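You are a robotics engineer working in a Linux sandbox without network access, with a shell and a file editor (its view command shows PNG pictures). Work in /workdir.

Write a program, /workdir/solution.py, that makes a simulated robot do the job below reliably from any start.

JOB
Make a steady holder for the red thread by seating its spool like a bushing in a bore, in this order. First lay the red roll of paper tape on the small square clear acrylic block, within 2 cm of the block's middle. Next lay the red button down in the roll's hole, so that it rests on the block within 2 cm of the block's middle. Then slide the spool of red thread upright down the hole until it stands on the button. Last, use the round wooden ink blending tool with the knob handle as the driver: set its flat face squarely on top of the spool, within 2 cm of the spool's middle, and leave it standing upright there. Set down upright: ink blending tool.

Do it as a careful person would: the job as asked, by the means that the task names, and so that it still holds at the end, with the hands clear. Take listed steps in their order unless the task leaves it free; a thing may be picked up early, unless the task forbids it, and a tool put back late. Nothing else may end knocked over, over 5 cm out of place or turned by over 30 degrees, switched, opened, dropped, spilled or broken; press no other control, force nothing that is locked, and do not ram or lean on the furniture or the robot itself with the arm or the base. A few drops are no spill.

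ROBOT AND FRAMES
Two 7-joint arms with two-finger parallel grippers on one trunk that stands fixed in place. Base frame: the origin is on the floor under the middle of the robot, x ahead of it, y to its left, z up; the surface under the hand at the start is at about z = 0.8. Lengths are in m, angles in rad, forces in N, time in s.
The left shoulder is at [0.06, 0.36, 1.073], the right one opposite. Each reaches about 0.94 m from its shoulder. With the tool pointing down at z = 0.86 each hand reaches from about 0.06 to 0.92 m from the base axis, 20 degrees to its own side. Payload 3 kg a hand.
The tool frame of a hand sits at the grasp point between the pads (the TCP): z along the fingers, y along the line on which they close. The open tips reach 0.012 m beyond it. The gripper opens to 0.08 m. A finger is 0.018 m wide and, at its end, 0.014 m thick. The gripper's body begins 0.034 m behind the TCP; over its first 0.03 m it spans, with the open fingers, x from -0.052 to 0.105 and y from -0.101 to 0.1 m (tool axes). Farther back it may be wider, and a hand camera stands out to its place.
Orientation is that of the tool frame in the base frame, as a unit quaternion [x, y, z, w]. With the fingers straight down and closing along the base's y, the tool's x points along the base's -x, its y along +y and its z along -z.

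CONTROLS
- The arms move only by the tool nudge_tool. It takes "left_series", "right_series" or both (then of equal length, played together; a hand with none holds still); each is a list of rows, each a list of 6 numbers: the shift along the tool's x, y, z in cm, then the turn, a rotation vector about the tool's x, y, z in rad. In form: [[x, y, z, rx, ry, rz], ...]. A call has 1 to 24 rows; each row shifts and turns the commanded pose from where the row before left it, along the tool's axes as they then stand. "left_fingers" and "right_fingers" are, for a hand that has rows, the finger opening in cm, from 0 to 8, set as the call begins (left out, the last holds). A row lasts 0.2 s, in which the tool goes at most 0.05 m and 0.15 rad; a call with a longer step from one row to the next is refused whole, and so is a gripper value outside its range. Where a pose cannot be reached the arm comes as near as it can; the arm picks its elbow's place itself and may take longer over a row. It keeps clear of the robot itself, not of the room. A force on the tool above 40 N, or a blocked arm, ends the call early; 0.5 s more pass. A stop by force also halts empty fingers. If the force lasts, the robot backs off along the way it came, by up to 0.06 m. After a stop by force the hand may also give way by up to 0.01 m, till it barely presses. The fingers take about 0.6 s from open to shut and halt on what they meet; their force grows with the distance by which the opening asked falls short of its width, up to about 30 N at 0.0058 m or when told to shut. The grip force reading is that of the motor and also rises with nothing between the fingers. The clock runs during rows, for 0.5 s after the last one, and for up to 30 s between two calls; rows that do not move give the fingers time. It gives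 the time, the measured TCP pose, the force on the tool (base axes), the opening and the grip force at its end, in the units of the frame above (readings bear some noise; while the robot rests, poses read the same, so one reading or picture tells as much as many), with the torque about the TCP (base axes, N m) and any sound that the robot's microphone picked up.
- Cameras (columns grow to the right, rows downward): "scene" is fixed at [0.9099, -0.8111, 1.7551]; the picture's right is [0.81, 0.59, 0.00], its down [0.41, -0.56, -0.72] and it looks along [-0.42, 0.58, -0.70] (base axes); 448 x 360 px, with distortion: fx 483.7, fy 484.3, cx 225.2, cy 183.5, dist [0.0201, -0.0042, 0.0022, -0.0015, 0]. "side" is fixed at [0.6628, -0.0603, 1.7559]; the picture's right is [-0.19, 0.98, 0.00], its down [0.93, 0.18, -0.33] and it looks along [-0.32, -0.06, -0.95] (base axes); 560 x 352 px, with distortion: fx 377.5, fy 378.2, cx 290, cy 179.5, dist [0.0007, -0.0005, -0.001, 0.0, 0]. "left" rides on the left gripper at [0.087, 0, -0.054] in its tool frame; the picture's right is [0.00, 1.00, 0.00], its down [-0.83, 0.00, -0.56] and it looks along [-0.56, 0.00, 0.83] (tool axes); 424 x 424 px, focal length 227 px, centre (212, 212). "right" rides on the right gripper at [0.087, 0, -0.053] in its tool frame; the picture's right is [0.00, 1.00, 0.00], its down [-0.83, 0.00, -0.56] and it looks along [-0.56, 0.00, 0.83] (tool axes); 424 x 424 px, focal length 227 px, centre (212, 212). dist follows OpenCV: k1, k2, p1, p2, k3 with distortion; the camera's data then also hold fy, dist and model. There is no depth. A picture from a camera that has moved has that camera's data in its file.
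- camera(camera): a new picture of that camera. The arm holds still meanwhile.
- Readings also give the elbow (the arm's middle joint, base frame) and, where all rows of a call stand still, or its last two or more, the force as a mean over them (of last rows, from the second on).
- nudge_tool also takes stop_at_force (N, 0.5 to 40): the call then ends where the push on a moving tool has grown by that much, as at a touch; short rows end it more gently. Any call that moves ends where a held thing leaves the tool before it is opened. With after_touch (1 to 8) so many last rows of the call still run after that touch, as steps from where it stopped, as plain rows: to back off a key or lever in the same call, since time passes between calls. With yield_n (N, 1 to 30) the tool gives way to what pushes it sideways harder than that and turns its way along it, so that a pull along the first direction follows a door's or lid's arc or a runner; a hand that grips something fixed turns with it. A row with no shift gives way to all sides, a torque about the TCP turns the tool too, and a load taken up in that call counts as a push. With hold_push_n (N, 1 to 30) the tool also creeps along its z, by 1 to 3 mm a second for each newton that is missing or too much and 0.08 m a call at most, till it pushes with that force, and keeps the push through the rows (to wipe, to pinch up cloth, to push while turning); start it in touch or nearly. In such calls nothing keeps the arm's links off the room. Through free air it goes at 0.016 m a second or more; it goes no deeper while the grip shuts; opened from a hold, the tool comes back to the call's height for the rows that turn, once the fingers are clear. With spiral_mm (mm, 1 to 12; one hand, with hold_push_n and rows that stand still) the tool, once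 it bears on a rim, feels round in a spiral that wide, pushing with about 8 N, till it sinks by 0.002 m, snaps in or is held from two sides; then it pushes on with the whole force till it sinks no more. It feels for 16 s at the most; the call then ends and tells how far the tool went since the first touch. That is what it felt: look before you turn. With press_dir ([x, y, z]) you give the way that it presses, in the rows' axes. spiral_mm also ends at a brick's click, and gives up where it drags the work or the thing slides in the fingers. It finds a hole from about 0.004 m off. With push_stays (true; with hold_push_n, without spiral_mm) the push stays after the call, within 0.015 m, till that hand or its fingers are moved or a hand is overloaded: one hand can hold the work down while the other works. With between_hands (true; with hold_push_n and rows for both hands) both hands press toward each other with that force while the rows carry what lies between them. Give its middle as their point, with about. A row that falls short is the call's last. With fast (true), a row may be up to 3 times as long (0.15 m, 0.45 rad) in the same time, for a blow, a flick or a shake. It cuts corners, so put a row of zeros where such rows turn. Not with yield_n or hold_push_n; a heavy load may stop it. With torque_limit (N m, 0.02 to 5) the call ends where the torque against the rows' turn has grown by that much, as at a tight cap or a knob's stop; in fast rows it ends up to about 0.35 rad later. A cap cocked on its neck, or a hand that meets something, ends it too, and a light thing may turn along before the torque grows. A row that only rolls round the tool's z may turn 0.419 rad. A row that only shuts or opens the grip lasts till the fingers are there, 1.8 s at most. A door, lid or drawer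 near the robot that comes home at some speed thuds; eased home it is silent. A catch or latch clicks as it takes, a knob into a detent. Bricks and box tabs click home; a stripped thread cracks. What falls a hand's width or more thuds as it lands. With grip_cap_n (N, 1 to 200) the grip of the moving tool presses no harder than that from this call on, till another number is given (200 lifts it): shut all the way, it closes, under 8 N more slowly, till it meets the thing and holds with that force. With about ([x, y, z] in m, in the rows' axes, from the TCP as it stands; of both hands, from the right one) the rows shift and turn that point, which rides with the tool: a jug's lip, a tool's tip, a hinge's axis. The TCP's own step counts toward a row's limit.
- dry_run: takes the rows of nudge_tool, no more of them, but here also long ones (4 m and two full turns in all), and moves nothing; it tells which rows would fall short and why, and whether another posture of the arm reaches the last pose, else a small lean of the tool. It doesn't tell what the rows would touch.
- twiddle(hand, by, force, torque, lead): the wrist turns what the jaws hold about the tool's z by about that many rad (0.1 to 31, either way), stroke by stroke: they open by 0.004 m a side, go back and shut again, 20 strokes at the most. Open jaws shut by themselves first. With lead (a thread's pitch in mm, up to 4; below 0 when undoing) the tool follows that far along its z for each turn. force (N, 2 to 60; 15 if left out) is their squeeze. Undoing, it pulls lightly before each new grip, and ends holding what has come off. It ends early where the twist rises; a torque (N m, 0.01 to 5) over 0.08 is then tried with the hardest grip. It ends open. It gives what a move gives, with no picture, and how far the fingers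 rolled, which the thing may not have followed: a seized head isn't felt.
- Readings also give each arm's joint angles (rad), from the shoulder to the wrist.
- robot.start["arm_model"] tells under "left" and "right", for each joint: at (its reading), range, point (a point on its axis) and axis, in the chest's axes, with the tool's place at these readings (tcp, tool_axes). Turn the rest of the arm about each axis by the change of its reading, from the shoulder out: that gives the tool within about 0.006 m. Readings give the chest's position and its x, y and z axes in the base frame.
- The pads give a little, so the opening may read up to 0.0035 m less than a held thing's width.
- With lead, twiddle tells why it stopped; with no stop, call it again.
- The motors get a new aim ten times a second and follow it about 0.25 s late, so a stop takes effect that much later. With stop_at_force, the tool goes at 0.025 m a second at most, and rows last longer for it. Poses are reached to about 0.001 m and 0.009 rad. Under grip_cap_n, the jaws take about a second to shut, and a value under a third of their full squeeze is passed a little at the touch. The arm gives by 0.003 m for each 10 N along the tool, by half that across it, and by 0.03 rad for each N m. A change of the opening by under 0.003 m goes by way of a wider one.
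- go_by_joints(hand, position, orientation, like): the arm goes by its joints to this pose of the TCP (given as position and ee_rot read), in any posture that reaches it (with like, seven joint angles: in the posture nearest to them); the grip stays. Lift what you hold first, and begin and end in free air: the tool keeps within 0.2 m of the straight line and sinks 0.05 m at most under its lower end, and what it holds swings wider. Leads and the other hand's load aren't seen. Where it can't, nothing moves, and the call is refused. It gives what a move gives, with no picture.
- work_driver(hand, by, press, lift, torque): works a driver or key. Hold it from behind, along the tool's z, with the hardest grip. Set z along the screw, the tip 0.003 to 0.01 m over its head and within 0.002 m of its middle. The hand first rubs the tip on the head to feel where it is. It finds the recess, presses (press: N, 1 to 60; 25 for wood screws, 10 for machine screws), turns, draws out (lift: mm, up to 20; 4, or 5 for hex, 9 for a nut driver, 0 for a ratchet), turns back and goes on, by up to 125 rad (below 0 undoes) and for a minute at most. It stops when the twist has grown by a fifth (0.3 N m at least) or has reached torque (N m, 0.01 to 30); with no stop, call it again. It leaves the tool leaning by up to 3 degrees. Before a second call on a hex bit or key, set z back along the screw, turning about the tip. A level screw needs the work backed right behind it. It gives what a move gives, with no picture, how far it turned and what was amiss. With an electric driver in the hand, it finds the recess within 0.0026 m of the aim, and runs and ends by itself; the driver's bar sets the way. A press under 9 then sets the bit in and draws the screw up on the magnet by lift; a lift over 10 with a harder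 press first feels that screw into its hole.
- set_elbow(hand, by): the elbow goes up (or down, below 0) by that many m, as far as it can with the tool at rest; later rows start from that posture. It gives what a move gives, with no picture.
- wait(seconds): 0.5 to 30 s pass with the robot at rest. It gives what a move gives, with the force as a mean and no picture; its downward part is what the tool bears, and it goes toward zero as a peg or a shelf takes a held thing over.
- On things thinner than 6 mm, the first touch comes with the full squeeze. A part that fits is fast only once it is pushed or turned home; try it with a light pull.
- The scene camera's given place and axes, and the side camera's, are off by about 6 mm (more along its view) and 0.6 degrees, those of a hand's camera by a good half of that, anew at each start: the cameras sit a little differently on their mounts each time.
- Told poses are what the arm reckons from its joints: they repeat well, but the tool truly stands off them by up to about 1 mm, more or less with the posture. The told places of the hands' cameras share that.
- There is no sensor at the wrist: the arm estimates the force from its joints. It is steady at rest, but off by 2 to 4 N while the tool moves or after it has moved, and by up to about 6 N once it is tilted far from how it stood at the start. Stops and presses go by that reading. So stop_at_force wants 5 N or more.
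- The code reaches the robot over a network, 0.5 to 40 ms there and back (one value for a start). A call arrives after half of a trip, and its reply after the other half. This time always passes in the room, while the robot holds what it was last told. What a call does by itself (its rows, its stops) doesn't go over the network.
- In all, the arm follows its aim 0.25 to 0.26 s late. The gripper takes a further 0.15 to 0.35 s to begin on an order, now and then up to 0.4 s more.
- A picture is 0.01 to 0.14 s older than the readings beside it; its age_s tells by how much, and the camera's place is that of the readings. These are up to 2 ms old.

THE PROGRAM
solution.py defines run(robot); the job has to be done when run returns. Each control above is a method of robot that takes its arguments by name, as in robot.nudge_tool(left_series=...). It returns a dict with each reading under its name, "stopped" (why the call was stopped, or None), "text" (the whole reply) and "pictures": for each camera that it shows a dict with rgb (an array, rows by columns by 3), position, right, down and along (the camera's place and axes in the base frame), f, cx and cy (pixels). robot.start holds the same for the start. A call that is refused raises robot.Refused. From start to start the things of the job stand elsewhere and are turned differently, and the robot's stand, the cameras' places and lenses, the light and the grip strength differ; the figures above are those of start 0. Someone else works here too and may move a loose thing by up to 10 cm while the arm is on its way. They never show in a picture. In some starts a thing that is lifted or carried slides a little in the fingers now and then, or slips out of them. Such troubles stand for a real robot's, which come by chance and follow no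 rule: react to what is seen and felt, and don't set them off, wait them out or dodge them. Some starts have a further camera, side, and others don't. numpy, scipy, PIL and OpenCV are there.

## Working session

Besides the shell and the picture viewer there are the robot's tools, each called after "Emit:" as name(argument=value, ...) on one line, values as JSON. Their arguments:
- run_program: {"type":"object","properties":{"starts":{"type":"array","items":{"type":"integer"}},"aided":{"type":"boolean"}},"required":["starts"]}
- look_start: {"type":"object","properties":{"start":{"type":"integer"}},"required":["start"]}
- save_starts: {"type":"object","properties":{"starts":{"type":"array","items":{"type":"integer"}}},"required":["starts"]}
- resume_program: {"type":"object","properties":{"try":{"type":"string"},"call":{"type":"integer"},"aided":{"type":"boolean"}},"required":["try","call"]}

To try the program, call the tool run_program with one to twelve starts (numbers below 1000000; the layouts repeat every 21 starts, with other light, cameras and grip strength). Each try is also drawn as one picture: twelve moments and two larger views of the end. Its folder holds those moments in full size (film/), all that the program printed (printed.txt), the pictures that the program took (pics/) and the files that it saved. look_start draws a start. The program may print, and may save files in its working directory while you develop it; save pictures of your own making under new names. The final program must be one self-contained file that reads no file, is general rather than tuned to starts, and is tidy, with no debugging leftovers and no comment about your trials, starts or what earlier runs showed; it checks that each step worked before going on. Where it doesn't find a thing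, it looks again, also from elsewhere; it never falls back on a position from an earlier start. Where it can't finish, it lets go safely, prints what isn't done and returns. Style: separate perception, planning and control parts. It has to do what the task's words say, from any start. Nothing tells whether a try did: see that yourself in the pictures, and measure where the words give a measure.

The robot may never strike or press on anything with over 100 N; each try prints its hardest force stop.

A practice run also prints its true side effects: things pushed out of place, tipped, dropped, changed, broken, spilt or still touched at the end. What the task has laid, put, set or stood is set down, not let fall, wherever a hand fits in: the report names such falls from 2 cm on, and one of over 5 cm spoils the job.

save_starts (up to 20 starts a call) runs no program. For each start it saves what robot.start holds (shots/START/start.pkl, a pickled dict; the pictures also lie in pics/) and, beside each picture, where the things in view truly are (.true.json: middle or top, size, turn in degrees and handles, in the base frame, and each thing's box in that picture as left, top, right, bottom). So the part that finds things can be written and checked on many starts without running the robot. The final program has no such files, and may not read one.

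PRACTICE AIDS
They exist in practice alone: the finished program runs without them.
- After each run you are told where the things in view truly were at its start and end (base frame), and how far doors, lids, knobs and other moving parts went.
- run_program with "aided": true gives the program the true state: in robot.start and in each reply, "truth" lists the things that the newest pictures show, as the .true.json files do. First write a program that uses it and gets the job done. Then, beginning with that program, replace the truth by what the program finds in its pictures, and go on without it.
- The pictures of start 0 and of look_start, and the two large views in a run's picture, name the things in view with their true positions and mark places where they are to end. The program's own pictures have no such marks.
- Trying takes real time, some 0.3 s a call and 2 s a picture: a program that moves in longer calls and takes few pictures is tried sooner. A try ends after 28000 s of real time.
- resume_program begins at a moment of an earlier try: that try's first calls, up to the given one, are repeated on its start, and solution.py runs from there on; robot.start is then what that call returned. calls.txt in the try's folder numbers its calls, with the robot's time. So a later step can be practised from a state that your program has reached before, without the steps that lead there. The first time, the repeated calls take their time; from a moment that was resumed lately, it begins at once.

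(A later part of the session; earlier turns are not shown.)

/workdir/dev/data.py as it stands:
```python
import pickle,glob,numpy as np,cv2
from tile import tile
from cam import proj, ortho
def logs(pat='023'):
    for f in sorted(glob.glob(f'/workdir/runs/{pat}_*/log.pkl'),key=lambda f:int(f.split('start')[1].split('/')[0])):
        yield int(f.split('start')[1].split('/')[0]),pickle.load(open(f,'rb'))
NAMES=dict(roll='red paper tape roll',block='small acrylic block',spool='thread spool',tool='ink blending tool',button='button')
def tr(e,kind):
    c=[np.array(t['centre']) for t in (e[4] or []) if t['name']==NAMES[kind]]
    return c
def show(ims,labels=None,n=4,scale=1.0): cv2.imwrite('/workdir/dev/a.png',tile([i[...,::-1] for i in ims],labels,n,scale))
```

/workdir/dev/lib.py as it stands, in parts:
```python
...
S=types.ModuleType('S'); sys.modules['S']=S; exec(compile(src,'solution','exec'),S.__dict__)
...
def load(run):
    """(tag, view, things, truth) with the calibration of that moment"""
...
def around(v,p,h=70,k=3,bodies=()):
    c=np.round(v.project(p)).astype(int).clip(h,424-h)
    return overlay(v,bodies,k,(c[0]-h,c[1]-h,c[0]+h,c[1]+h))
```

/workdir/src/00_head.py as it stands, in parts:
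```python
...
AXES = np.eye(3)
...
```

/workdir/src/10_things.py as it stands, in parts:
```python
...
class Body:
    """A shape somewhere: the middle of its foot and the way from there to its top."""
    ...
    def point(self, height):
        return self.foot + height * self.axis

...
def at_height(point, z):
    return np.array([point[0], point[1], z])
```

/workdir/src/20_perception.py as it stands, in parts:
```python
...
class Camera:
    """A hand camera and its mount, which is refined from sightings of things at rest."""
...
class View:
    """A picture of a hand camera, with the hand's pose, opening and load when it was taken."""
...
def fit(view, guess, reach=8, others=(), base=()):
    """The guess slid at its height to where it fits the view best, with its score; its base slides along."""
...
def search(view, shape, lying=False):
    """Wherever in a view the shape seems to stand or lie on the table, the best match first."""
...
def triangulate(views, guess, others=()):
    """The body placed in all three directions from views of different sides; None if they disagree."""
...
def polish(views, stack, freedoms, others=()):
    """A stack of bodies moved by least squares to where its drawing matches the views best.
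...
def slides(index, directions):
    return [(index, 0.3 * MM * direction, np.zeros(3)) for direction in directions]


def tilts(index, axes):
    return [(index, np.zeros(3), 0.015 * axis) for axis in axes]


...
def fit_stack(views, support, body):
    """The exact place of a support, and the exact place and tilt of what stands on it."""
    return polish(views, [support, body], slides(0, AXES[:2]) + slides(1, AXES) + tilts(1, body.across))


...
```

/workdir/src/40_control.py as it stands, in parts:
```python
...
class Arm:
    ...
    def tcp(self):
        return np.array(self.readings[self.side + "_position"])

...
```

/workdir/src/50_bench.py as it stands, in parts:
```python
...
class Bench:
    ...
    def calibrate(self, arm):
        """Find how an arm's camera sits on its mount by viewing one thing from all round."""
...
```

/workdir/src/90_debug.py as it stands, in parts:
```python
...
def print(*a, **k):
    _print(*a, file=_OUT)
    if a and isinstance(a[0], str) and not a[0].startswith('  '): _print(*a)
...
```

```bash
cd /workdir; for r in 014 015 016 017; do echo "=== $r"; grep -v '^pic\|^0\.' runs/${r}_start0/printed.txt | cut -c1-260; done
```

```text
=== 014
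## in s,t,h [0.1 0.8 5.6] tilt 27.0 F [-1.8 -0.1  6.9] T [-0.04 -0.2 ]  [('roll', [0.661, -0.058, 0.822], 1), ('block', [0.662, -0.058, 0.809], 1), ('spool', [0.667, -0.066, 0.853], 27)]
##  F8 a0.47 s,t,h [-1.1 -0.4  1.5] tilt 27.0 F [-1.1  1.7  3.3] T [-0.01 -0.16]  [('roll', [0.661, -0.06, 0.822], 0), ('block', [0.663, -0.058, 0.809], 0), ('spool', [0.665, -0.066, 0.849], 27)]
##  F14 a0.47 s,t,h [-0.5  0.2  1.1] tilt 27.1 F [-1.3 -0.7 10.3] T [-0.   -0.08]  [('roll', [0.662, -0.06, 0.822], 0), ('block', [0.663, -0.058, 0.809], 0), ('spool', [0.666, -0.066, 0.849], 27)]
##  F20 a0.47 s,t,h [-0.   0.   0.4] tilt 27.3 F [-2.7 -0.1 15.6] T [-0.13  0.06]  [('roll', [0.662, -0.06, 0.821], 1), ('block', [0.663, -0.058, 0.809], 1), ('spool', [0.666, -0.067, 0.848], 27)]
##  F24 a0.47 s,t,h [ 0.2  0.9 -0.5] tilt 27.3 F [-1.9 -1.6 21.2] T [-0.23  0.08]  [('roll', [0.663, -0.06, 0.821], 1), ('block', [0.663, -0.058, 0.809], 1), ('spool', [0.667, -0.067, 0.847], 28)]
##  F28 a0.47 s,t,h [ 0.6  1.5 -1.3] tilt 27.4 F [-2.7 -0.6 26.1] T [-0.24  0.11]  [('roll', [0.663, -0.06, 0.821], 1), ('block', [0.663, -0.058, 0.809], 1), ('spool', [0.668, -0.067, 0.847], 29)]
##  F30 a0.47 s,t,h [ 0.7  1.6 -1.6] tilt 27.4 F [-2.3  3.7 27.8] T [-0.28  0.08]  [('roll', [0.663, -0.06, 0.821], 1), ('block', [0.663, -0.058, 0.809], 1), ('spool', [0.668, -0.067, 0.846], 29)]
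##  F33 a0.47 s,t,h [ 0.9  1.9 -2.2] tilt 27.4 F [-1.3  5.1 32.8] T [-0.22  0.09]  [('roll', [0.663, -0.06, 0.821], 1), ('block', [0.663, -0.058, 0.809], 1), ('spool', [0.668, -0.067, 0.846], 29)]
##  F33 a0.47 s,t,h [ 1.   1.3 -2.2] tilt 27.4 F [-1.5  8.2 30.6] T [-0.21  0.15]  [('roll', [0.662, -0.06, 0.821], 2), ('block', [0.663, -0.058, 0.809], 1), ('spool', [0.667, -0.067, 0.846], 29)]
##  F32 a0.4 s,t,h [ 0.6  0.3 -2.4] tilt 23.4 F [ 1.6  6.3 30.3] T [-0.09  0.34]  [('roll', [0.662, -0.061, 0.821], 2), ('block', [0.663, -0.058, 0.809], 1), ('spool', [0.666, -0.066, 0.847], 25)]
##  F32 a0.33 s,t,h [ 0.7 -0.1 -2.2] tilt 19.2 F [ 1.1  3.7 32. ] T [-0.09  0.25]  [('roll', [0.661, -0.061, 0.821], 1), ('block', [0.663, -0.058, 0.809], 1), ('spool', [0.665, -0.065, 0.847], 21)]
##  F32 a0.26 s,t,h [ 0.3 -0.1 -2.1] tilt 15.4 F [ 2.8  2.3 32.5] T [-0.1   0.17]  [('roll', [0.661, -0.061, 0.821], 1), ('block', [0.662, -0.058, 0.809], 1), ('spool', [0.664, -0.064, 0.848], 17)]
##  F32 a0.2 s,t,h [ 0.1 -0.2 -2.1] tilt 11.6 F [ 3.2  2.6 31.3] T [-0.03  0.25]  [('roll', [0.661, -0.06, 0.821], 1), ('block', [0.662, -0.058, 0.809], 1), ('spool', [0.663, -0.063, 0.848], 13)]
##  F32 a0.14 s,t,h [-0.5 -0.5 -2.3] tilt 8.1 F [ 3.7  0.8 31.5] T [0.16 0.27]  [('roll', [0.66, -0.06, 0.821], 1), ('block', [0.662, -0.058, 0.809], 1), ('spool', [0.662, -0.062, 0.849], 9)]
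##  F32 a0.08 s,t,h [-0.3 -0.2 -2.5] tilt 4.5 F [ 2.2 -2.1 30.7] T [0.1  0.29]  [('roll', [0.66, -0.06, 0.821], 1), ('block', [0.662, -0.058, 0.809], 1), ('spool', [0.661, -0.06, 0.849], 6)]
##  F32 a0.03 s,t,h [-0.5 -0.1 -2.6] tilt 2.2 F [ 2.6 -1.9 34.3] T [0.   0.29]  [('roll', [0.661, -0.06, 0.821], 1), ('block', [0.662, -0.058, 0.809], 1), ('spool', [0.66, -0.059, 0.849], 4)]
##  F32 a0 s,t,h [-0.6 -0.1 -2.4] tilt 0.6 F [ 1.9  1.6 30.3] T [0.12 0.22]  [('roll', [0.66, -0.059, 0.821], 1), ('block', [0.662, -0.058, 0.809], 1), ('spool', [0.66, -0.059, 0.849], 2)]
##  F32 a0 s,t,h [-0.6  0.  -2.4] tilt 0.1 F [ 2.1 -1.4 32.5] T [0.04 0.28]  [('roll', [0.661, -0.059, 0.821], 1), ('block', [0.662, -0.058, 0.809], 1), ('spool', [0.66, -0.058, 0.849], 2)]
=== 015
## in s,t,h [0.1 0.8 5.6] tilt 27.0 F [-1.8 -0.1  6.9] T [-0.04 -0.2 ]  [('roll', [0.661, -0.058, 0.822], 1), ('block', [0.662, -0.058, 0.809], 1), ('spool', [0.667, -0.066, 0.853], 27)]
##  F8 a0.47 s,t,h [-1.1 -0.4  1.4] tilt 27.0 F [-1.   1.6  3.5] T [-0.   -0.15]  [('roll', [0.661, -0.06, 0.822], 0), ('block', [0.663, -0.058, 0.809], 0), ('spool', [0.665, -0.066, 0.849], 27)]
##  F14 a0.47 s,t,h [-0.4  0.2  1.1] tilt 27.1 F [-0.9 -0.6 10.1] T [-0.01 -0.05]  [('roll', [0.662, -0.06, 0.822], 0), ('block', [0.663, -0.058, 0.809], 0), ('spool', [0.666, -0.066, 0.849], 27)]
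##  F20 a0.47 s,t,h [0.  0.8 0.3] tilt 27.2 F [-1.3 -1.  16.4] T [-0.11  0.05]  [('roll', [0.663, -0.06, 0.821], 1), ('block', [0.663, -0.058, 0.809], 1), ('spool', [0.667, -0.066, 0.848], 27)]
##  F26 a0.47 s,t,h [ 0.2  1.1 -0.4] tilt 27.3 F [-2.2  0.3 20.6] T [-0.19  0.11]  [('roll', [0.663, -0.06, 0.821], 1), ('block', [0.663, -0.058, 0.809], 1), ('spool', [0.667, -0.067, 0.847], 28)]
##  F28 a0.47 s,t,h [ 0.5  1.4 -1. ] tilt 27.4 F [-1.6  1.6 25.7] T [-0.2   0.13]  [('roll', [0.663, -0.06, 0.821], 1), ('block', [0.663, -0.058, 0.809], 1), ('spool', [0.668, -0.067, 0.847], 28)]
## c0.06 F28 a0.47 s,t,h [ 1.   2.1 -1.6] tilt 27.5 F [-0.7  5.4 28.3] T [-0.34  0.13]  [('roll', [0.663, -0.06, 0.821], 2), ('block', [0.663, -0.058, 0.809], 1), ('spool', [0.667, -0.068, 0.847], 29)]
## c0.12 F28 a0.47 s,t,h [ 1.5  0.2 -1.1] tilt 27.4 F [-0.7  8.9 27.6] T [-0.34  0.2 ]  [('roll', [0.661, -0.062, 0.821], 3), ('block', [0.663, -0.059, 0.809], 2), ('spool', [0.665, -0.07, 0.847], 29)]
## c0.0 F28 a0.47 s,t,h [ 1.  -0.5 -2.1] tilt 27.4 F [ 0.3  2.8 23.8] T [-0.    0.36]  [('roll', [0.661, -0.062, 0.821], 1), ('block', [0.662, -0.059, 0.809], 1), ('spool', [0.666, -0.068, 0.846], 29)]
## c-0.06 F28 a0.47 s,t,h [ 0.8 -0.7 -2.4] tilt 27.4 F [ 1.8 -0.7 28. ] T [-0.01  0.16]  [('roll', [0.661, -0.062, 0.821], 0), ('block', [0.662, -0.059, 0.809], 1), ('spool', [0.667, -0.068, 0.846], 30)]
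## c-0.12 F28 a0.47 s,t,h [ 0.6 -1.  -2.7] tilt 27.3 F [ 2.8 -3.6 27.1] T [-0.04  0.17]  [('roll', [0.661, -0.061, 0.821], 1), ('block', [0.662, -0.059, 0.809], 0), ('spool', [0.668, -0.067, 0.846], 31)]
## c0 F28 a0.47 s,t,h [-0.6  0.9 -3.3] tilt 27.3 F [ 2.2  2.5 29.1] T [-0.07  0.23]  [('roll', [0.661, -0.061, 0.821], 1), ('block', [0.662, -0.058, 0.809], 1), ('spool', [0.666, -0.067, 0.846], 29)]
## c0.06 F28 a0.47 s,t,h [-0.6  1.  -2.9] tilt 27.3 F [ 0.4  5.8 26.7] T [-0.29  0.37]  [('roll', [0.66, -0.061, 0.821], 2), ('block', [0.662, -0.058, 0.809], 1), ('spool', [0.665, -0.068, 0.846], 29)]
## c0.12 F28 a0.47 s,t,h [-0.8  0.7 -2.9] tilt 27.1 F [-0.9  7.8 28.7] T [-0.36  0.28]  [('roll', [0.659, -0.062, 0.821], 2), ('block', [0.662, -0.059, 0.809], 2), ('spool', [0.664, -0.068, 0.846], 28)]
## c0.0 F28 a0.47 s,t,h [-0.5 -0.9 -3.8] tilt 27.3 F [-0.6  3.  26.2] T [-0.08  0.23]  [('roll', [0.659, -0.062, 0.821], 1), ('block', [0.661, -0.059, 0.809], 1), ('spool', [0.665, -0.068, 0.846], 30)]
## c-0.06 F28 a0.47 s,t,h [-0.5 -1.3 -4. ] tilt 27.4 F [ 0.  -0.7 27. ] T [0.02 0.28]  [('roll', [0.659, -0.062, 0.821], 0), ('block', [0.661, -0.059, 0.809], 1), ('spool', [0.666, -0.068, 0.846], 30)]
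## c-0.12 F28 a0.47 s,t,h [-0.4 -0.9 -4.4] tilt 27.7 F [-0.8 -3.5 28.3] T [-0.15  0.25]  [('roll', [0.66, -0.062, 0.821], 0), ('block', [0.662, -0.059, 0.809], 0), ('spool', [0.668, -0.067, 0.846], 32)]
## c0 F28 a0.47 s,t,h [-0.6  0.8 -4.3] tilt 27.5 F [-3.6  4.1 26.7] T [-0.26  0.26]  [('roll', [0.66, -0.062, 0.821], 1), ('block', [0.662, -0.059, 0.809], 1), ('spool', [0.666, -0.068, 0.846], 30)]
## c0.06 F28 a0.47 s,t,h [-0.2  1.2 -4.4] tilt 27.6 F [-3.6  6.9 28.7] T [-0.2   0.27]  [('roll', [0.66, -0.062, 0.821], 2), ('block', [0.661, -0.059, 0.809], 1), ('spool', [0.665, -0.069, 0.846], 29)]
## c0.12 F28 a0.47 s,t,h [ 0.2  0.6 -4.3] tilt 27.3 F [-3.2  8.6 27.7] T [-0.28  0.39]  [('roll', [0.659, -0.063, 0.821], 2), ('block', [0.661, -0.059, 0.809], 1), ('spool', [0.664, -0.07, 0.846], 29)]
## c0.0 F28 a0.47 s,t,h [ 0.3 -0.6 -5.1] tilt 27.4 F [-1.9  3.2 26.7] T [-0.07  0.19]  [('roll', [0.659, -0.064, 0.821], 1), ('block', [0.661, -0.06, 0.809], 1), ('spool', [0.666, -0.07, 0.846], 30)]
## c-0.06 F28 a0.47 s,t,h [ 0.2 -1.3 -5.5] tilt 27.1 F [-0.1 -0.1 26.4] T [-0.05  0.26]  [('roll', [0.659, -0.064, 0.821], 0), ('block', [0.661, -0.06, 0.809], 1), ('spool', [0.666, -0.069, 0.846], 31)]
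## c-0.12 F28 a0.47 s,t,h [ 0.6 -1.1 -5.5] tilt 27.5 F [-0.6 -4.9 30.6] T [-0.09  0.12]  [('roll', [0.66, -0.063, 0.821], 0), ('block', [0.661, -0.06, 0.809], 0), ('spool', [0.668, -0.068, 0.846], 32)]
## c0 F28 a0.47 s,t,h [ 0.   0.7 -5.7] tilt 27.3 F [-1.9  1.8 26.5] T [-0.13  0.25]  [('roll', [0.66, -0.063, 0.821], 1), ('block', [0.661, -0.06, 0.809], 1), ('spool', [0.667, -0.069, 0.846], 30)]
=== 016
## over s,t,h [-0.5  0.1  4.6] tilt -0.1 F [-1.  -1.5  0.2] T [ 0.1  -0.06]  [('roll', [0.66, -0.06, 0.822], 0), ('block', [0.662, -0.059, 0.809], 0), ('spool', [0.66, -0.06, 0.85], 2)]
##  F8 a0 s,t,h [-1.   0.1  0.5] tilt -0.1 F [-1.2 -2.1  1.1] T [ 0.16 -0.13]  [('roll', [0.66, -0.06, 0.822], 0), ('block', [0.662, -0.059, 0.809], 0), ('spool', [0.66, -0.06, 0.85], 2)]
##  F16 a0 s,t,h [-0.3  0.2 -0.4] tilt 0.4 F [-2.2 -1.2  7.5] T [ 0.15 -0.06]  [('roll', [0.66, -0.06, 0.821], 0), ('block', [0.662, -0.059, 0.809], 0), ('spool', [0.659, -0.06, 0.85], 1)]
##  F24 a0 s,t,h [-0.8  0.1 -0.7] tilt 0.5 F [-0.2 -0.2 12.9] T [ 0.16 -0.03]  [('roll', [0.66, -0.06, 0.821], 0), ('block', [0.662, -0.058, 0.809], 0), ('spool', [0.66, -0.06, 0.85], 1)]
##  F32 a0 s,t,h [-0.8 -0.1 -0.9] tilt 0.7 F [ 0.3 -0.4 18.8] T [ 0.19 -0.06]  [('roll', [0.66, -0.06, 0.821], 0), ('block', [0.662, -0.058, 0.809], 0), ('spool', [0.66, -0.06, 0.849], 1)]
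##  F35 a0 s,t,h [-1.1 -0.2 -0.8] tilt 0.8 F [ 1.  -0.5 23.7] T [ 0.23 -0.08]  [('roll', [0.66, -0.059, 0.821], 0), ('block', [0.662, -0.058, 0.809], 1), ('spool', [0.66, -0.059, 0.849], 1)]
## stroke 0.026 s,t,h [-2.8  0.4 -0.3] tilt 0.8 F [-0.3 -2.   4.7] T [ 0.23 -0.15] stopped in row 1 (right hand): the force on the to [('roll', [0.66, -0.059, 0.822], 0), ('block', [0.662, -0.058, 0.809], 0), ('spool', [0.66, -0.059, 0.85], 1)]
stopped in row 1 (right hand): the force on the tool passed its limit at 42 N (the readings are from after the stop); the commanded pose is now the measured one
##  F16 a0 s,t,h [-0.9 -0.5 -0.5] tilt 0.7 F [-1.3 -1.  11.6] T [ 0.14 -0.08]  [('roll', [0.659, -0.062, 0.821], 0), ('block', [0.662, -0.058, 0.809], 0), ('spool', [0.659, -0.062, 0.85], 1)]
##  F28 a0 s,t,h [-1.5 -0.4 -0.8] tilt 0.8 F [ 1.8 -1.4 23.8] T [ 0.16 -0.25]  [('roll', [0.66, -0.062, 0.821], 0), ('block', [0.662, -0.058, 0.809], 1), ('spool', [0.66, -0.062, 0.849], 1)]
##  F34 a0 s,t,h [-1.6 -0.3 -0.9] tilt 1.2 F [ 0.9 -1.6 31.1] T [ 0.14 -0.29]  [('roll', [0.66, -0.062, 0.821], 1), ('block', [0.662, -0.058, 0.809], 1), ('spool', [0.66, -0.062, 0.849], 1)]
## stroke 0.034 s,t,h [-3.   0.4 -0.2] tilt 1.1 F [-0.5 -1.8  6.4] T [ 0.22 -0.14] stopped in row 1 (right hand): the force on the to [('roll', [0.66, -0.062, 0.822], 0), ('block', [0.662, -0.058, 0.809], 0), ('spool', [0.66, -0.062, 0.85], 1)]
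stopped in row 1 (right hand): the force on the tool passed its limit at 40 N (the readings are from after the stop); the commanded pose is now the measured one
##  F16 a0 s,t,h [-0.8 -0.2 -0.5] tilt 0.5 F [-1.9 -0.6 13.5] T [ 0.09 -0.1 ]  [('roll', [0.658, -0.062, 0.821], 0), ('block', [0.662, -0.058, 0.809], 0), ('spool', [0.658, -0.062, 0.85], 1)]
##  F28 a0 s,t,h [-1.1 -0.3 -0.7] tilt 0.7 F [ 1.3 -0.2 25.7] T [ 0.12 -0.2 ]  [('roll', [0.658, -0.062, 0.821], 0), ('block', [0.662, -0.058, 0.809], 1), ('spool', [0.658, -0.062, 0.849], 1)]
##  F34 a0 s,t,h [-1.3 -0.3 -0.8] tilt 0.8 F [ 2.1  0.1 32.2] T [ 0.25 -0.18]  [('roll', [0.659, -0.062, 0.821], 0), ('block', [0.662, -0.058, 0.809], 1), ('spool', [0.658, -0.062, 0.849], 1)]
## stroke 0.042 s,t,h [-3.   0.4 -0.2] tilt 0.7 F [ 0.5 -1.8  7.8] T [ 0.17 -0.05] stopped in row 1 (right hand): the force on the to [('roll', [0.659, -0.062, 0.822], 0), ('block', [0.662, -0.058, 0.809], 0), ('spool', [0.659, -0.062, 0.85], 0)]
stopped in row 1 (right hand): the force on the tool passed its limit at 42 N (the readings are from after the stop); the commanded pose is now the measured one
##  F16 a0 s,t,h [-1.1 -0.2 -0.6] tilt 0.6 F [ 0.1 -1.1 14.2] T [ 0.18 -0.04]  [('roll', [0.657, -0.062, 0.821], 0), ('block', [0.662, -0.058, 0.809], 1), ('spool', [0.657, -0.062, 0.849], 1)]
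##  F28 a0 s,t,h [-1.4 -0.3 -0.7] tilt 0.8 F [ 2.3 -0.6 25.9] T [ 0.21 -0.1 ]  [('roll', [0.657, -0.062, 0.821], 0), ('block', [0.662, -0.058, 0.809], 1), ('spool', [0.657, -0.062, 0.849], 1)]
##  F34 a0 s,t,h [-1.6 -0.5 -0.8] tilt 0.9 F [ 3.  -0.7 32.4] T [ 0.24 -0.11]  [('roll', [0.657, -0.061, 0.821], 0), ('block', [0.662, -0.057, 0.809], 1), ('spool', [0.657, -0.061, 0.849], 1)]
go t 89.1 p [ 0.658 -0.06   0.896] err [ -3.5  -1.4 -17.3] [0.0025 0.0105 0.0009] F [0.3, 1.3, 0.6] w 0.0 0.0 stop 
=== 017
v 0.03 peak 44.0 p [ 0.6634 -0.0587  0.8838] [('roll', [0.661, -0.059, 0.822], 0), ('spool', [0.661, -0.059, 0.85], 1)]
v 0.05 peak 47.0 p [ 0.6606 -0.0535  0.8839] [('roll', [0.661, -0.053, 0.822], 0), ('spool', [0.661, -0.053, 0.85], 1)]
v 0.07 peak 47.0 p [ 0.6658 -0.052   0.8837] [('roll', [0.663, -0.052, 0.822], 0), ('spool', [0.663, -0.052, 0.85], 0)]
v 0.09 peak 48.0 p [ 0.6642 -0.0495  0.8841] [('roll', [0.664, -0.051, 0.822], 0), ('spool', [0.664, -0.051, 0.85], 0)]
v 0.11 peak 46.0 p [ 0.6683 -0.0496  0.8838] [('roll', [0.666, -0.05, 0.822], 0), ('spool', [0.666, -0.05, 0.85], 0)]
v 0.13 peak 40.0 p [ 0.6654 -0.0507  0.8836] [('roll', [0.666, -0.05, 0.822], 0), ('spool', [0.666, -0.05, 0.85], 0)]
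v 0.15 peak 40.0 p [ 0.6661 -0.0498  0.8839] [('roll', [0.667, -0.05, 0.822], 0), ('spool', [0.667, -0.05, 0.85], 0)]
v 0.18 peak 46.0 p [ 0.6706 -0.049   0.8839] [('roll', [0.669, -0.049, 0.822], 0), ('spool', [0.668, -0.049, 0.85], 0)]
v 0.21 peak 48.0 p [ 0.6711 -0.0476  0.8838] [('roll', [0.67, -0.048, 0.822], 0), ('spool', [0.67, -0.048, 0.85], 0)]
```

```bash
cd /workdir; for r in 018 021 022; do echo "=== $r"; grep  '^##' runs/${r}_start0/printed.txt | cut -c1-330; done; echo; grep '^##' runs/013_start0/printed.txt | cut -c1-230 | head -20; cat dev/e19.py
```

```text
=== 018
## spool on rim [(np.float64(0.884), 2.8), (np.float64(0.8837), 6.6), (np.float64(0.8837), 8.3)]
## spool on mat [(np.float64(0.8588), 3.8), (np.float64(0.8588), 8.3), (np.float64(0.8588), 12.3)]
## mat [(np.float64(0.8159), 5.9), (np.float64(0.8159), 9.0), (np.float64(0.8159), 13.3)]
## roll [(np.float64(0.8415), 4.2), (np.float64(0.8414), 7.0), (np.float64(0.8413), 10.7)]
## wall 14 0.0015 [ 0.6564 -0.0454  0.8386] 0.0095 0.009
## wall 14 0.004 [ 0.6564 -0.0451  0.836 ] 0.0092 0.009
## wall 14 0.009 [ 0.6565 -0.0454  0.8312] 0.0095 0.0092
## wall 32 0.0015 [ 0.6522 -0.0487  0.8383] 0.0097 0.0088
## wall 32 0.004 [ 0.652  -0.0493  0.8357] 0.0097 0.009
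## wall 32 0.009 [ 0.6522 -0.0516  0.831 ] 0.01 0.0095
=== 021
## pair flat [ 0.3497 -0.2114  0.8133] [('roll', [0.353, -0.225, 0.808], -166.0, 1), ('spool', [0.345, -0.193, 0.822], 5.0, 1)] [(67.5, 4.0), (67.3, 6.0), (67.3, 5.7), (67.0, 8.5), (67.0, 11.5), (67.0, 14.5), (66.8, 17.4), (66.8, 17.9), (66.8, 24.2), (66.5, 30.2), (66.5, 29.9)]
## pair vertex [ 0.3488 -0.2119  0.8131] [('roll', [0.352, -0.225, 0.808], -166.0, 1), ('spool', [0.345, -0.192, 0.822], 17.0, 1)] [(67.5, 3.5), (67.5, 3.2), (67.3, 8.1), (67.3, 8.4), (67.0, 11.0), (67.0, 14.8), (67.0, 17.7), (67.0, 17.7), (66.8, 23.4), (66.5, 30.4), (66.5, 29.6)]
## roll [ 0.3528 -0.2244  0.8134] [('roll', [0.352, -0.225, 0.808], -166.0, 0), ('spool', [0.333, -0.143, 0.821], 18.0, 0)] [(40.0, 3.3), (40.0, 5.8), (40.0, 5.8), (39.8, 8.6), (39.8, 11.1), (39.8, 15.1), (39.8, 18.0), (39.8, 17.8), (39.5, 24.4), (39.5, 30.0), (39.5, 29.5)]
## spool vertex [ 0.333  -0.1436  0.8131] [('roll', [0.352, -0.225, 0.807], -166.0, 0), ('spool', [0.333, -0.143, 0.822], 18.0, 0)] [(27.2, 4.8), (27.2, 5.7), (27.2, 5.2), (27.0, 8.3), (27.0, 11.2), (27.0, 15.2), (26.7, 18.1), (26.7, 17.2), (26.7, 23.9), (26.5, 29.5), (26.5, 29.5)]
## spool flat [ 0.3323 -0.1434  0.813 ] [('roll', [0.352, -0.225, 0.807], -166.0, 0), ('spool', [0.333, -0.143, 0.822], 18.0, 0)] [(27.2, 5.3), (27.2, 5.4), (27.2, 5.0), (27.0, 8.3), (27.0, 11.4), (27.0, 15.0), (26.7, 17.4), (26.7, 17.7), (26.7, 23.6), (26.5, 29.5), (26.5, 29.5)]
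=== 022
## 14 1 0.002 [1.  0.3 0. ] [('roll', [0.353, -0.225, 0.808], -166.0, 0)] [(6.3, 5.3), (6.3, 5.3), (6.3, 4.8), (6.0, 10.1), (6.0, 10.1), (5.7, 14.6), (5.5, 17.2), (5.5, 17.6), (5.5, 30.5), (5.5, 30.3)]
## 14 -1 0.002 [-0.8  0.3  0.3] [('roll', [0.353, -0.225, 0.808], -166.0, 0)] [(6.3, 4.6), (6.3, 4.5), (6.0, 8.2), (6.0, 8.3), (5.7, 11.4), (5.7, 14.7), (5.5, 18.0), (5.5, 17.5), (5.5, 30.1), (5.5, 29.5)]
## 50 1 0.002 [-0.2 -0.1  0.5] [('roll', [0.353, -0.225, 0.808], -166.0, 0)] [(6.3, 5.2), (6.3, 5.3), (6.0, 8.1), (6.0, 8.6), (5.7, 11.8), (5.7, 14.6), (5.5, 17.8), (5.5, 17.4), (5.5, 29.4), (5.5, 29.8)]
## 14 1 0.0035 [0.2 0.1 0.4] [('roll', [0.352, -0.225, 0.808], -168.0, 0)] [(6.5, 2.5), (6.0, 6.5), (6.0, 6.2), (6.0, 9.0), (6.0, 11.6), (5.7, 15.0), (5.7, 18.0), (5.7, 17.7), (5.5, 29.7), (5.5, 30.3)]
## 32 1 0.001 [-0.4 -0.2  0.9] [('roll', [0.352, -0.227, 0.808], -172.0, 0)] [(0.0, 3.2), (0.0, 3.2), (0.0, 3.0), (0.0, 2.8), (0.0, 2.8), (0.0, 2.8), (0.0, 2.8), (0.0, 3.0), (0.0, 2.6), (0.0, 3.1)]

## in s,t,h [-0.3 -0.3  1.2] tilt 14.6 F [ 0.7 -1.5  0.8] T [0.18 0.13]  [('roll', [0.66, -0.058, 0.822], 0), ('block', [0.662, -0.058, 0.809], 0), ('spool', [0.656, -0.06, 0.85], 14)]
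##  F6 a0.26 s,t,h [-0.6 -0.5  0.8] tilt 14.7 F [ 1.2 -1.1  4. ] T [0.16 0.1 ]  [('roll', [0.66, -0.058, 0.822], 0), ('block', [0.662, -0.058, 0.809], 0), ('spool', [0.656, -0.059, 0.85], 14)]
##  F12 a0.26 s,t,h [-0.4 -0.5  0.5] tilt 14.9 F [ 1.  -0.9  9.2] T [0.14 0.09]  [('roll', [0.66, -0.058, 0.821], 1), ('block', [0.662, -0.058, 0.809], 1), ('spool', [0.656, -0.059, 0.85], 14)]
##  F16 a0.2 s,t,h [-0.8 -0.5 -0. ] tilt 12.0 F [ 2.5 -1.3 15. ] T [0.13 0.01]  [('roll', [0.66, -0.058, 0.821], 1), ('block', [0.662, -0.058, 0.809], 1), ('spool', [0.658, -0.059, 0.849], 11)]
##  F20 a0.14 s,t,h [-1.1 -0.3 -0.2] tilt 8.6 F [ 2.7 -1.6 20.8] T [0.05 0.02]  [('roll', [0.66, -0.058, 0.821], 1), ('block', [0.663, -0.058, 0.809], 1), ('spool', [0.659, -0.059, 0.849], 8)]
##  F24 a0.08 s,t,h [-1.4 -0.2 -0.3] tilt 5.3 F [ 1.7 -1.5 21.4] T [0.18 0.15]  [('roll', [0.661, -0.058, 0.821], 0), ('block', [0.663, -0.058, 0.809], 0), ('spool', [0.661, -0.058, 0.85], 5)]
##  F26 a0.03 s,t,h [-1.1 -0.1 -0.4] tilt 2.9 F [ 0.4 -2.  23.3] T [0.24 0.16]  [('roll', [0.661, -0.058, 0.821], 0), ('block', [0.663, -0.058, 0.809], 0), ('spool', [0.661, -0.058, 0.85], 3)]
##  F26 a0 s,t,h [-1.  -0.1 -0.4] tilt 1.1 F [ 1.8 -1.7 27. ] T [0.21 0.15]  [('roll', [0.661, -0.058, 0.821], 0), ('block', [0.663, -0.058, 0.809], 0), ('spool', [0.662, -0.058, 0.85], 2)]
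##  F26 a0 s,t,h [-0.2  0.3 -1. ] tilt 1.2 F [-0.6 -2.7 24.8] T [0.21 0.11]  [('roll', [0.661, -0.059, 0.821], 0), ('block', [0.663, -0.058, 0.809], 1), ('spool', [0.661, -0.059, 0.85], 3)]
##  F12 a0 s,t,h [ 1.1  0.8 -0.8] tilt 0.9 F [-4.  -3.5 14.2] T [0.12 0.1 ]  [('roll', [0.66, -0.059, 0.821], 1), ('block', [0.662, -0.058, 0.809], 1), ('spool', [0.661, -0.059, 0.85], 3)]
##  F3 a0 s,t,h [ 2.9  1.1 -0.4] tilt 0.1 F [-0.9 -2.   4.5] T [ 0.02 -0.1 ]  [('roll', [0.66, -0.06, 0.822], 1), ('block', [0.662, -0.059, 0.809], 1), ('spool', [0.659, -0.06, 0.85], 2)]
## over s,t,h [0.2 0.  1. ] tilt -0.1 F [-1.  -1.6  0.7] T [ 0.08 -0.08]  [('roll', [0.66, -0.06, 0.822], 0), ('block', [0.662, -0.059, 0.809], 0), ('spool', [0.66, -0.06, 0.85], 2)]
##  F8 a0 s,t,h [-0.4 -0.   0.3] tilt 0.1 F [-0.1 -1.7  6.5] T [ 0.19 -0.08]  [('roll', [0.66, -0.06, 0.822], 0), ('block', [0.662, -0.059, 0.809], 0), ('spool', [0.66, -0.06, 0.85], 0)]
##  F16 a0 s,t,h [-0.4 -0.2  0.1] tilt 0.3 F [ 0.1 -1.  13. ] T [ 0.19 -0.05]  [('roll', [0.66, -0.06, 0.821], 0), ('block', [0.662, -0.058, 0.809], 0), ('spool', [0.66, -0.06, 0.85], 0)]
##  F24 a0 s,t,h [-0.7 -0.2 -0.1] tilt 0.5 F [ 1.8 -1.2 20.4] T [ 0.16 -0.07]  [('roll', [0.66, -0.059, 0.821], 0), ('block', [0.662, -0.058, 0.809], 0), ('spool', [0.66, -0.059, 0.849], 0)]
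##  F32 a0 s,t,h [-1.  -0.4 -0.2] tilt 0.5 F [ 2.6  0.2 24.9] T [ 0.19 -0.12]  [('roll', [0.661, -0.059, 0.821], 0), ('block', [0.663, -0.058, 0.809], 0), ('spool', [0.66, -0.059, 0.849], 1)]
##  F35 a0 s,t,h [-1.2 -0.1 -0.4] tilt 0.6 F [ 3.3 -1.  31.3] T [ 0.3  -0.16]  [('roll', [0.661, -0.059, 0.821], 0), ('block', [0.663, -0.058, 0.809], 1), ('spool', [0.661, -0.059, 0.849], 1)]
## stroke 0.006 s,t,h [-2.3 -0.6  0.3] tilt 0.6 F [-0.5 -2.2  4.7] T [ 0.19 -0.08] stopped in row 1 (right hand): the force on the to [('roll', [0.661, -0.059, 0.822], 0), ('block', [0.663, -0.058, 0.809], 0), ('spool', [0.661, -0
##  F16 a0 s,t,h [-1.1 -0.  -0.2] tilt 0.7 F [-3.1 -0.7 11.1] T [0.07 0.13]  [('roll', [0.661, -0.059, 0.821], 1), ('block', [0.662, -0.058, 0.809], 1), ('spool', [0.66, -0.059, 0.85], 1)]
##  F28 a0 s,t,h [-1.2 -0.  -0.2] tilt 0.9 F [-1.   0.  23.6] T [ 0.1  -0.04]  [('roll', [0.661, -0.059, 0.821], 1), ('block', [0.662, -0.058, 0.809], 1), ('spool', [0.66, -0.059, 0.849], 1)]
def yaws(): return [(x['name'].split()[-1],x['centre'],x['yaw'],x['tilt']) for x in W.last['truth'] if x['name'].split()[-1] in ('roll','spool')]
def run(robot):
    R=A(robot,'right'); L=A(robot,'left'); D=lambda d:down(np.radians(d))
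    L.go([0.45,0.5,1.1],down(),say=False)
    at=lambda c,z:np.array([c[0],c[1],z])
    sp=truth('thread spool')[0]; R.go(at(sp,0.93),D(136-180+90),f=4.5,say=False); R.go(R.cp,D(136),say=False); R.pic('s'); sp=truth('thread spool')[0]
    R.go(at(sp,0.93),say=False); R.go(at(sp,0.848),step=0.02,say=False); R.grip(0); R.go(at(sp,0.9),say=False)
    y=np.array([np.cos(np.radians(104)),np.sin(np.radians(104)),0]); roll=np.array([0.353,-0.225,0.807])
    R.go(at(roll+0.06*y,0.9),D(104),say=False); R.pic('r'); roll=truth('red paper tape roll')[0]
    q=roll+y*0.0365
    R.go(at(q,0.9),say=False); R.go(at(q,0.8485),step=0.01,say=False); R.settle(at(q,0.848),n=1); R.grip(4.5,n=2); R.go(at(q,0.9),say=False); R.pic('set'); print(yaws())
    def squeeze(c,hd,op,tag):
        R.go(at(c,0.9),D(hd),f=op,say=False); R.go(at(c,0.818),step=0.02,say=False); R.go(R.cp+at(c,0.815)-R.p,say=False); R.go(R.cp+at(c,0.8133)-R.p,say=False); out=[]
        for cap in (4,6,8,10,12,15,18,21,24,27,200):
            W.last=robot.nudge_tool(right_series=[[0]*6]*4,right_fingers=0,grip_cap_n=cap); out.append((round(W.last['right_width']*1000,1),W.last['right_finger_force']))
        print('##',tag,R.p,yaws(),out); R.pic(tag); R.grip(op,n=2); R.go(at(c,0.9),say=False)
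    squeeze(roll+y*0.014,14,8,'pair flat')
    sp=np.array([x['centre'] for x in W.last['truth'] if x['name']=='thread spool'][0]); roll=np.array([x['centre'] for x in W.last['truth'] if x['name']=='red paper tape roll'][0])
    R.go(at(sp,0.9),D(104),f=4.5,say=False); R.go(at(sp,0.848),step=0.02,say=False); R.grip(0); R.go(at(sp+y*0.002,0.849),D(113),say=False); R.go(at(sp+y*0.002,0.848),say=False); R.grip(4.5,n=2); R.go(at(sp,0.9),say=False)
    squeeze(roll+y*0.014,14,8,'pair vertex')
    sp=np.array([x['centre'] for x in W.last['truth'] if x['name']=='thread spool'][0]); roll=np.array([x['centre'] for x in W.last['truth'] if x['name']=='red paper tape roll'][0])
    R.go(at(sp,0.9),D(104),f=4.5,say=False); R.go(at(sp,0.848),step=0.02,say=False); R.grip(0); R.go(at(sp+y*0.002,0.852),say=False); R.go(at(sp+y*0.05,0.852),say=False); R.go(at(sp+y*0.05,0.848),say=False); R.grip(4.5,n=2); R.go(at(sp+y*0.05,0.9),say=False)
    squeeze(roll,14,5.5,'roll')
    squeeze(sp+y*0.05,14,4.5,'spool vertex')
    squeeze(sp+y*0.05,23,4.5,'spool flat')
    dump()
```

```bash
cd /workdir/dev; cat > clean.py <<'E'
from lib import *
import json
def clean_views(run,side):
    d=glob.glob(f'/workdir/runs/{run}')[0]+'/pics/'
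    j0=json.load(open(d+f'000_{side}.json'))
    R0=Rot.from_quat([0,1,0,0]).as_matrix()
    ax0=np.column_stack([j0[k] for k in('right','down','along')])
    mount=np.array([0.087,0,-0.054 if side=='left' else -0.053])
    cam=S.Camera(j0,np.array(j0['position'])-R0@mount,R0)
    out={}
    for f in sorted(glob.glob(d+f'*_{side}.json')):
        j=json.load(open(f)); ax=Rot.from_matrix(np.column_stack([j[k] for k in('right','down','along')])).as_matrix()
        R=ax@cam.told_axes.T; p=np.array(j['position'])-R@cam.told_place
        out[int(f.split('/')[-1][:3])]=S.View(cv2.imread(f[:-5]+'.png')[...,::-1].copy(),cam,p,R,0.08,[])
    return out,cam
def fmt(b): return None if b is None else f'{b.shape.name}{(b.foot*1000).round(1).tolist()} slant {np.degrees(b.slant):.1f} ax {b.axis.round(2)} s{b.score:.2f}'
E
cat > t70.py <<'E'
from clean import *
V,cam=clean_views('048_start131','left')
tour=[154,156,158,160,162,165]
for sh in (S.ROLL,S.SPOOL):
    for n in tour[:3]: print(n,[fmt(b) for b in S.search(V[n],sh)[:1]])
E
python3 t70.py
```

```text
154 ['tape roll[444.7, 368.0, 800.0] slant 0.0 ax [0. 0. 1.] s0.27']
156 []
158 []
154 ['thread spool[469.8, 373.6, 800.0] slant 0.0 ax [0. 0. 1.] s0.97']
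156 ['thread spool[538.7, 193.3, 800.0] slant 0.0 ax [0. 0. 1.] s0.39']
158 ['thread spool[469.9, 377.4, 800.0] slant 0.0 ax [0. 0. 1.] s0.97']
```

```bash
cd /workdir/dev; cat > t70.py <<'E'
from clean import *
V,cam=clean_views('048_start131','left')
for n in [154,156,158,160,162,165,167,169,172]: print(n,V[n].tcp.round(3),[fmt(b) for b in S.search(V[n],S.SPOOL)[:1]])
body=S.Body(S.SPOOL,np.array([.47,.375,.8]))
tour=[V[n] for n in (154,156,158,160,162,165)]
for _ in range(2): print([round(S.fit(v,body,14).score,2) for v in tour],cam.calibrate([(v,S.fit(v,body,14)) for v in tour]),cam.error*1000)
cam.calibrated=True
for n in (231,233,235,237,243,248,257,259,261,263,266,268,271,273,275,277,279,281,289): print(n,V[n].tcp.round(3))
E
python3 t70.py
```

```text
154 [0.52 0.39 0.93] ['thread spool[469.8, 373.6, 800.0] slant 0.0 ax [0. 0. 1.] s0.97']
156 [0.43 0.32 0.93] ['thread spool[538.7, 193.3, 800.0] slant 0.0 ax [0. 0. 1.] s0.39']
158 [0.47 0.38 0.98] ['thread spool[469.9, 377.4, 800.0] slant 0.0 ax [0. 0. 1.] s0.97']
160 [0.53 0.34 0.93] ['thread spool[468.2, 378.7, 800.0] slant 0.0 ax [0. 0. 1.] s0.96']
162 [0.41 0.35 0.93] ['thread spool[463.5, 377.8, 800.0] slant 0.0 ax [0. 0. 1.] s0.96']
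165 [0.47 0.38 0.93] ['thread spool[464.3, 375.0, 800.0] slant 0.0 ax [0. 0. 1.] s0.97']
167 [0.47 0.38 0.93] ['thread spool[465.5, 379.0, 800.0] slant 0.0 ax [0. 0. 1.] s0.98']
169 [0.47 0.38 0.93] ['thread spool[464.6, 375.0, 800.0] slant 0.0 ax [0. 0. 1.] s0.96']
172 [0.47 0.38 0.86] ['thread spool[464.6, 378.5, 800.0] slant 0.0 ax [0. 0. 1.] s0.94']
[0.97, 0.95, 0.97, 0.96, 0.96, 0.96] True [ 0.11 -1.87 -2.57  5.15  0.66  2.61]
[0.97, 0.95, 0.98, 0.95, 0.97, 0.97] True [ 0.15 -1.95 -3.21  4.59  0.82  1.77]
231 [ 0.62 -0.06  0.95]
233 [ 0.62 -0.06  0.95]
235 [ 0.44 -0.08  0.95]
237 [ 0.44 -0.08  0.95]
243 [ 0.44 -0.08  0.89]
248 [ 0.58 -0.11  0.88]
257 [ 0.62 -0.06  1.02]
259 [ 0.62 -0.06  1.02]
261 [ 0.62 -0.06  0.96]
263 [ 0.62 -0.06  0.96]
266 [ 0.62 -0.06  0.96]
268 [ 0.62 -0.06  0.96]
271 [ 0.62 -0.06  0.96]
273 [ 0.62 -0.06  0.96]
275 [ 0.61 -0.06  1.02]
277 [ 0.61 -0.07  1.02]
279 [ 0.61 -0.07  1.02]
281 [ 0.61 -0.06  1.02]
289 [ 0.61 -0.07  0.95]
```

```bash
cd /workdir/dev; cat > t70.py <<'E'
from clean import *
V,cam=clean_views('048_start131','left')
body=S.Body(S.SPOOL,np.array([.47,.375,.8]))
tour=[V[n] for n in (154,156,158,160,162,165)]
for _ in range(2): cam.calibrate([(v,S.fit(v,body,14)) for v in tour])
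cam.calibrated=True
for v in V.values(): v.__dict__.pop('free',None); v.__dict__.pop('colours',None)
sp=S.triangulate([V[231],V[233]],S.Body(S.SPOOL,np.array([.616,-.061,.829]))); print(fmt(sp))
roll,sp=S.fit_stack([V[231],V[233]],S.Body(S.ROLL,S.at_height(sp.foot,.814)),sp); print(fmt(roll),fmt(sp))
g=S.Body(S.TOOL,sp.top)
for a,b in ((257,259),(275,277),(279,281),(275,281),(261,263),(263,266)):
    t=S.triangulate([V[a],V[b]],g,[roll,sp]); print(a,b,fmt(t))
    print('   stack',[fmt(x) for x in S.polish([V[a],V[b]],[roll,sp,g],S.slides(0,S.AXES[:2])+S.slides(1,S.AXES)+S.tilts(1,sp.across)+S.slides(2,S.AXES)+S.tilts(2,g.across))])
cv2.imwrite('a.png',np.hstack([around(V[n],g.point(0),90,3,[roll,sp,g]) for n in (257,259,263)])[...,::-1])
for a,b in((303,305),(305,308),(335,337),(337,340)):
    s=S.triangulate([V[a],V[b]],sp,[roll]); print(a,b,fmt(s))
E
python3 t70.py
```

```text
NoneTraceback (most recent call last):
  File "/workdir/dev/t70.py", line 9, in <module>
    roll,sp=S.fit_stack([V[231],V[233]],S.Body(S.ROLL,S.at_height(sp.foot,.814)),sp); print(fmt(roll),fmt(sp))
                                                                  ^^^^^^^
AttributeError: 'NoneType' object has no attribute 'foot'
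```

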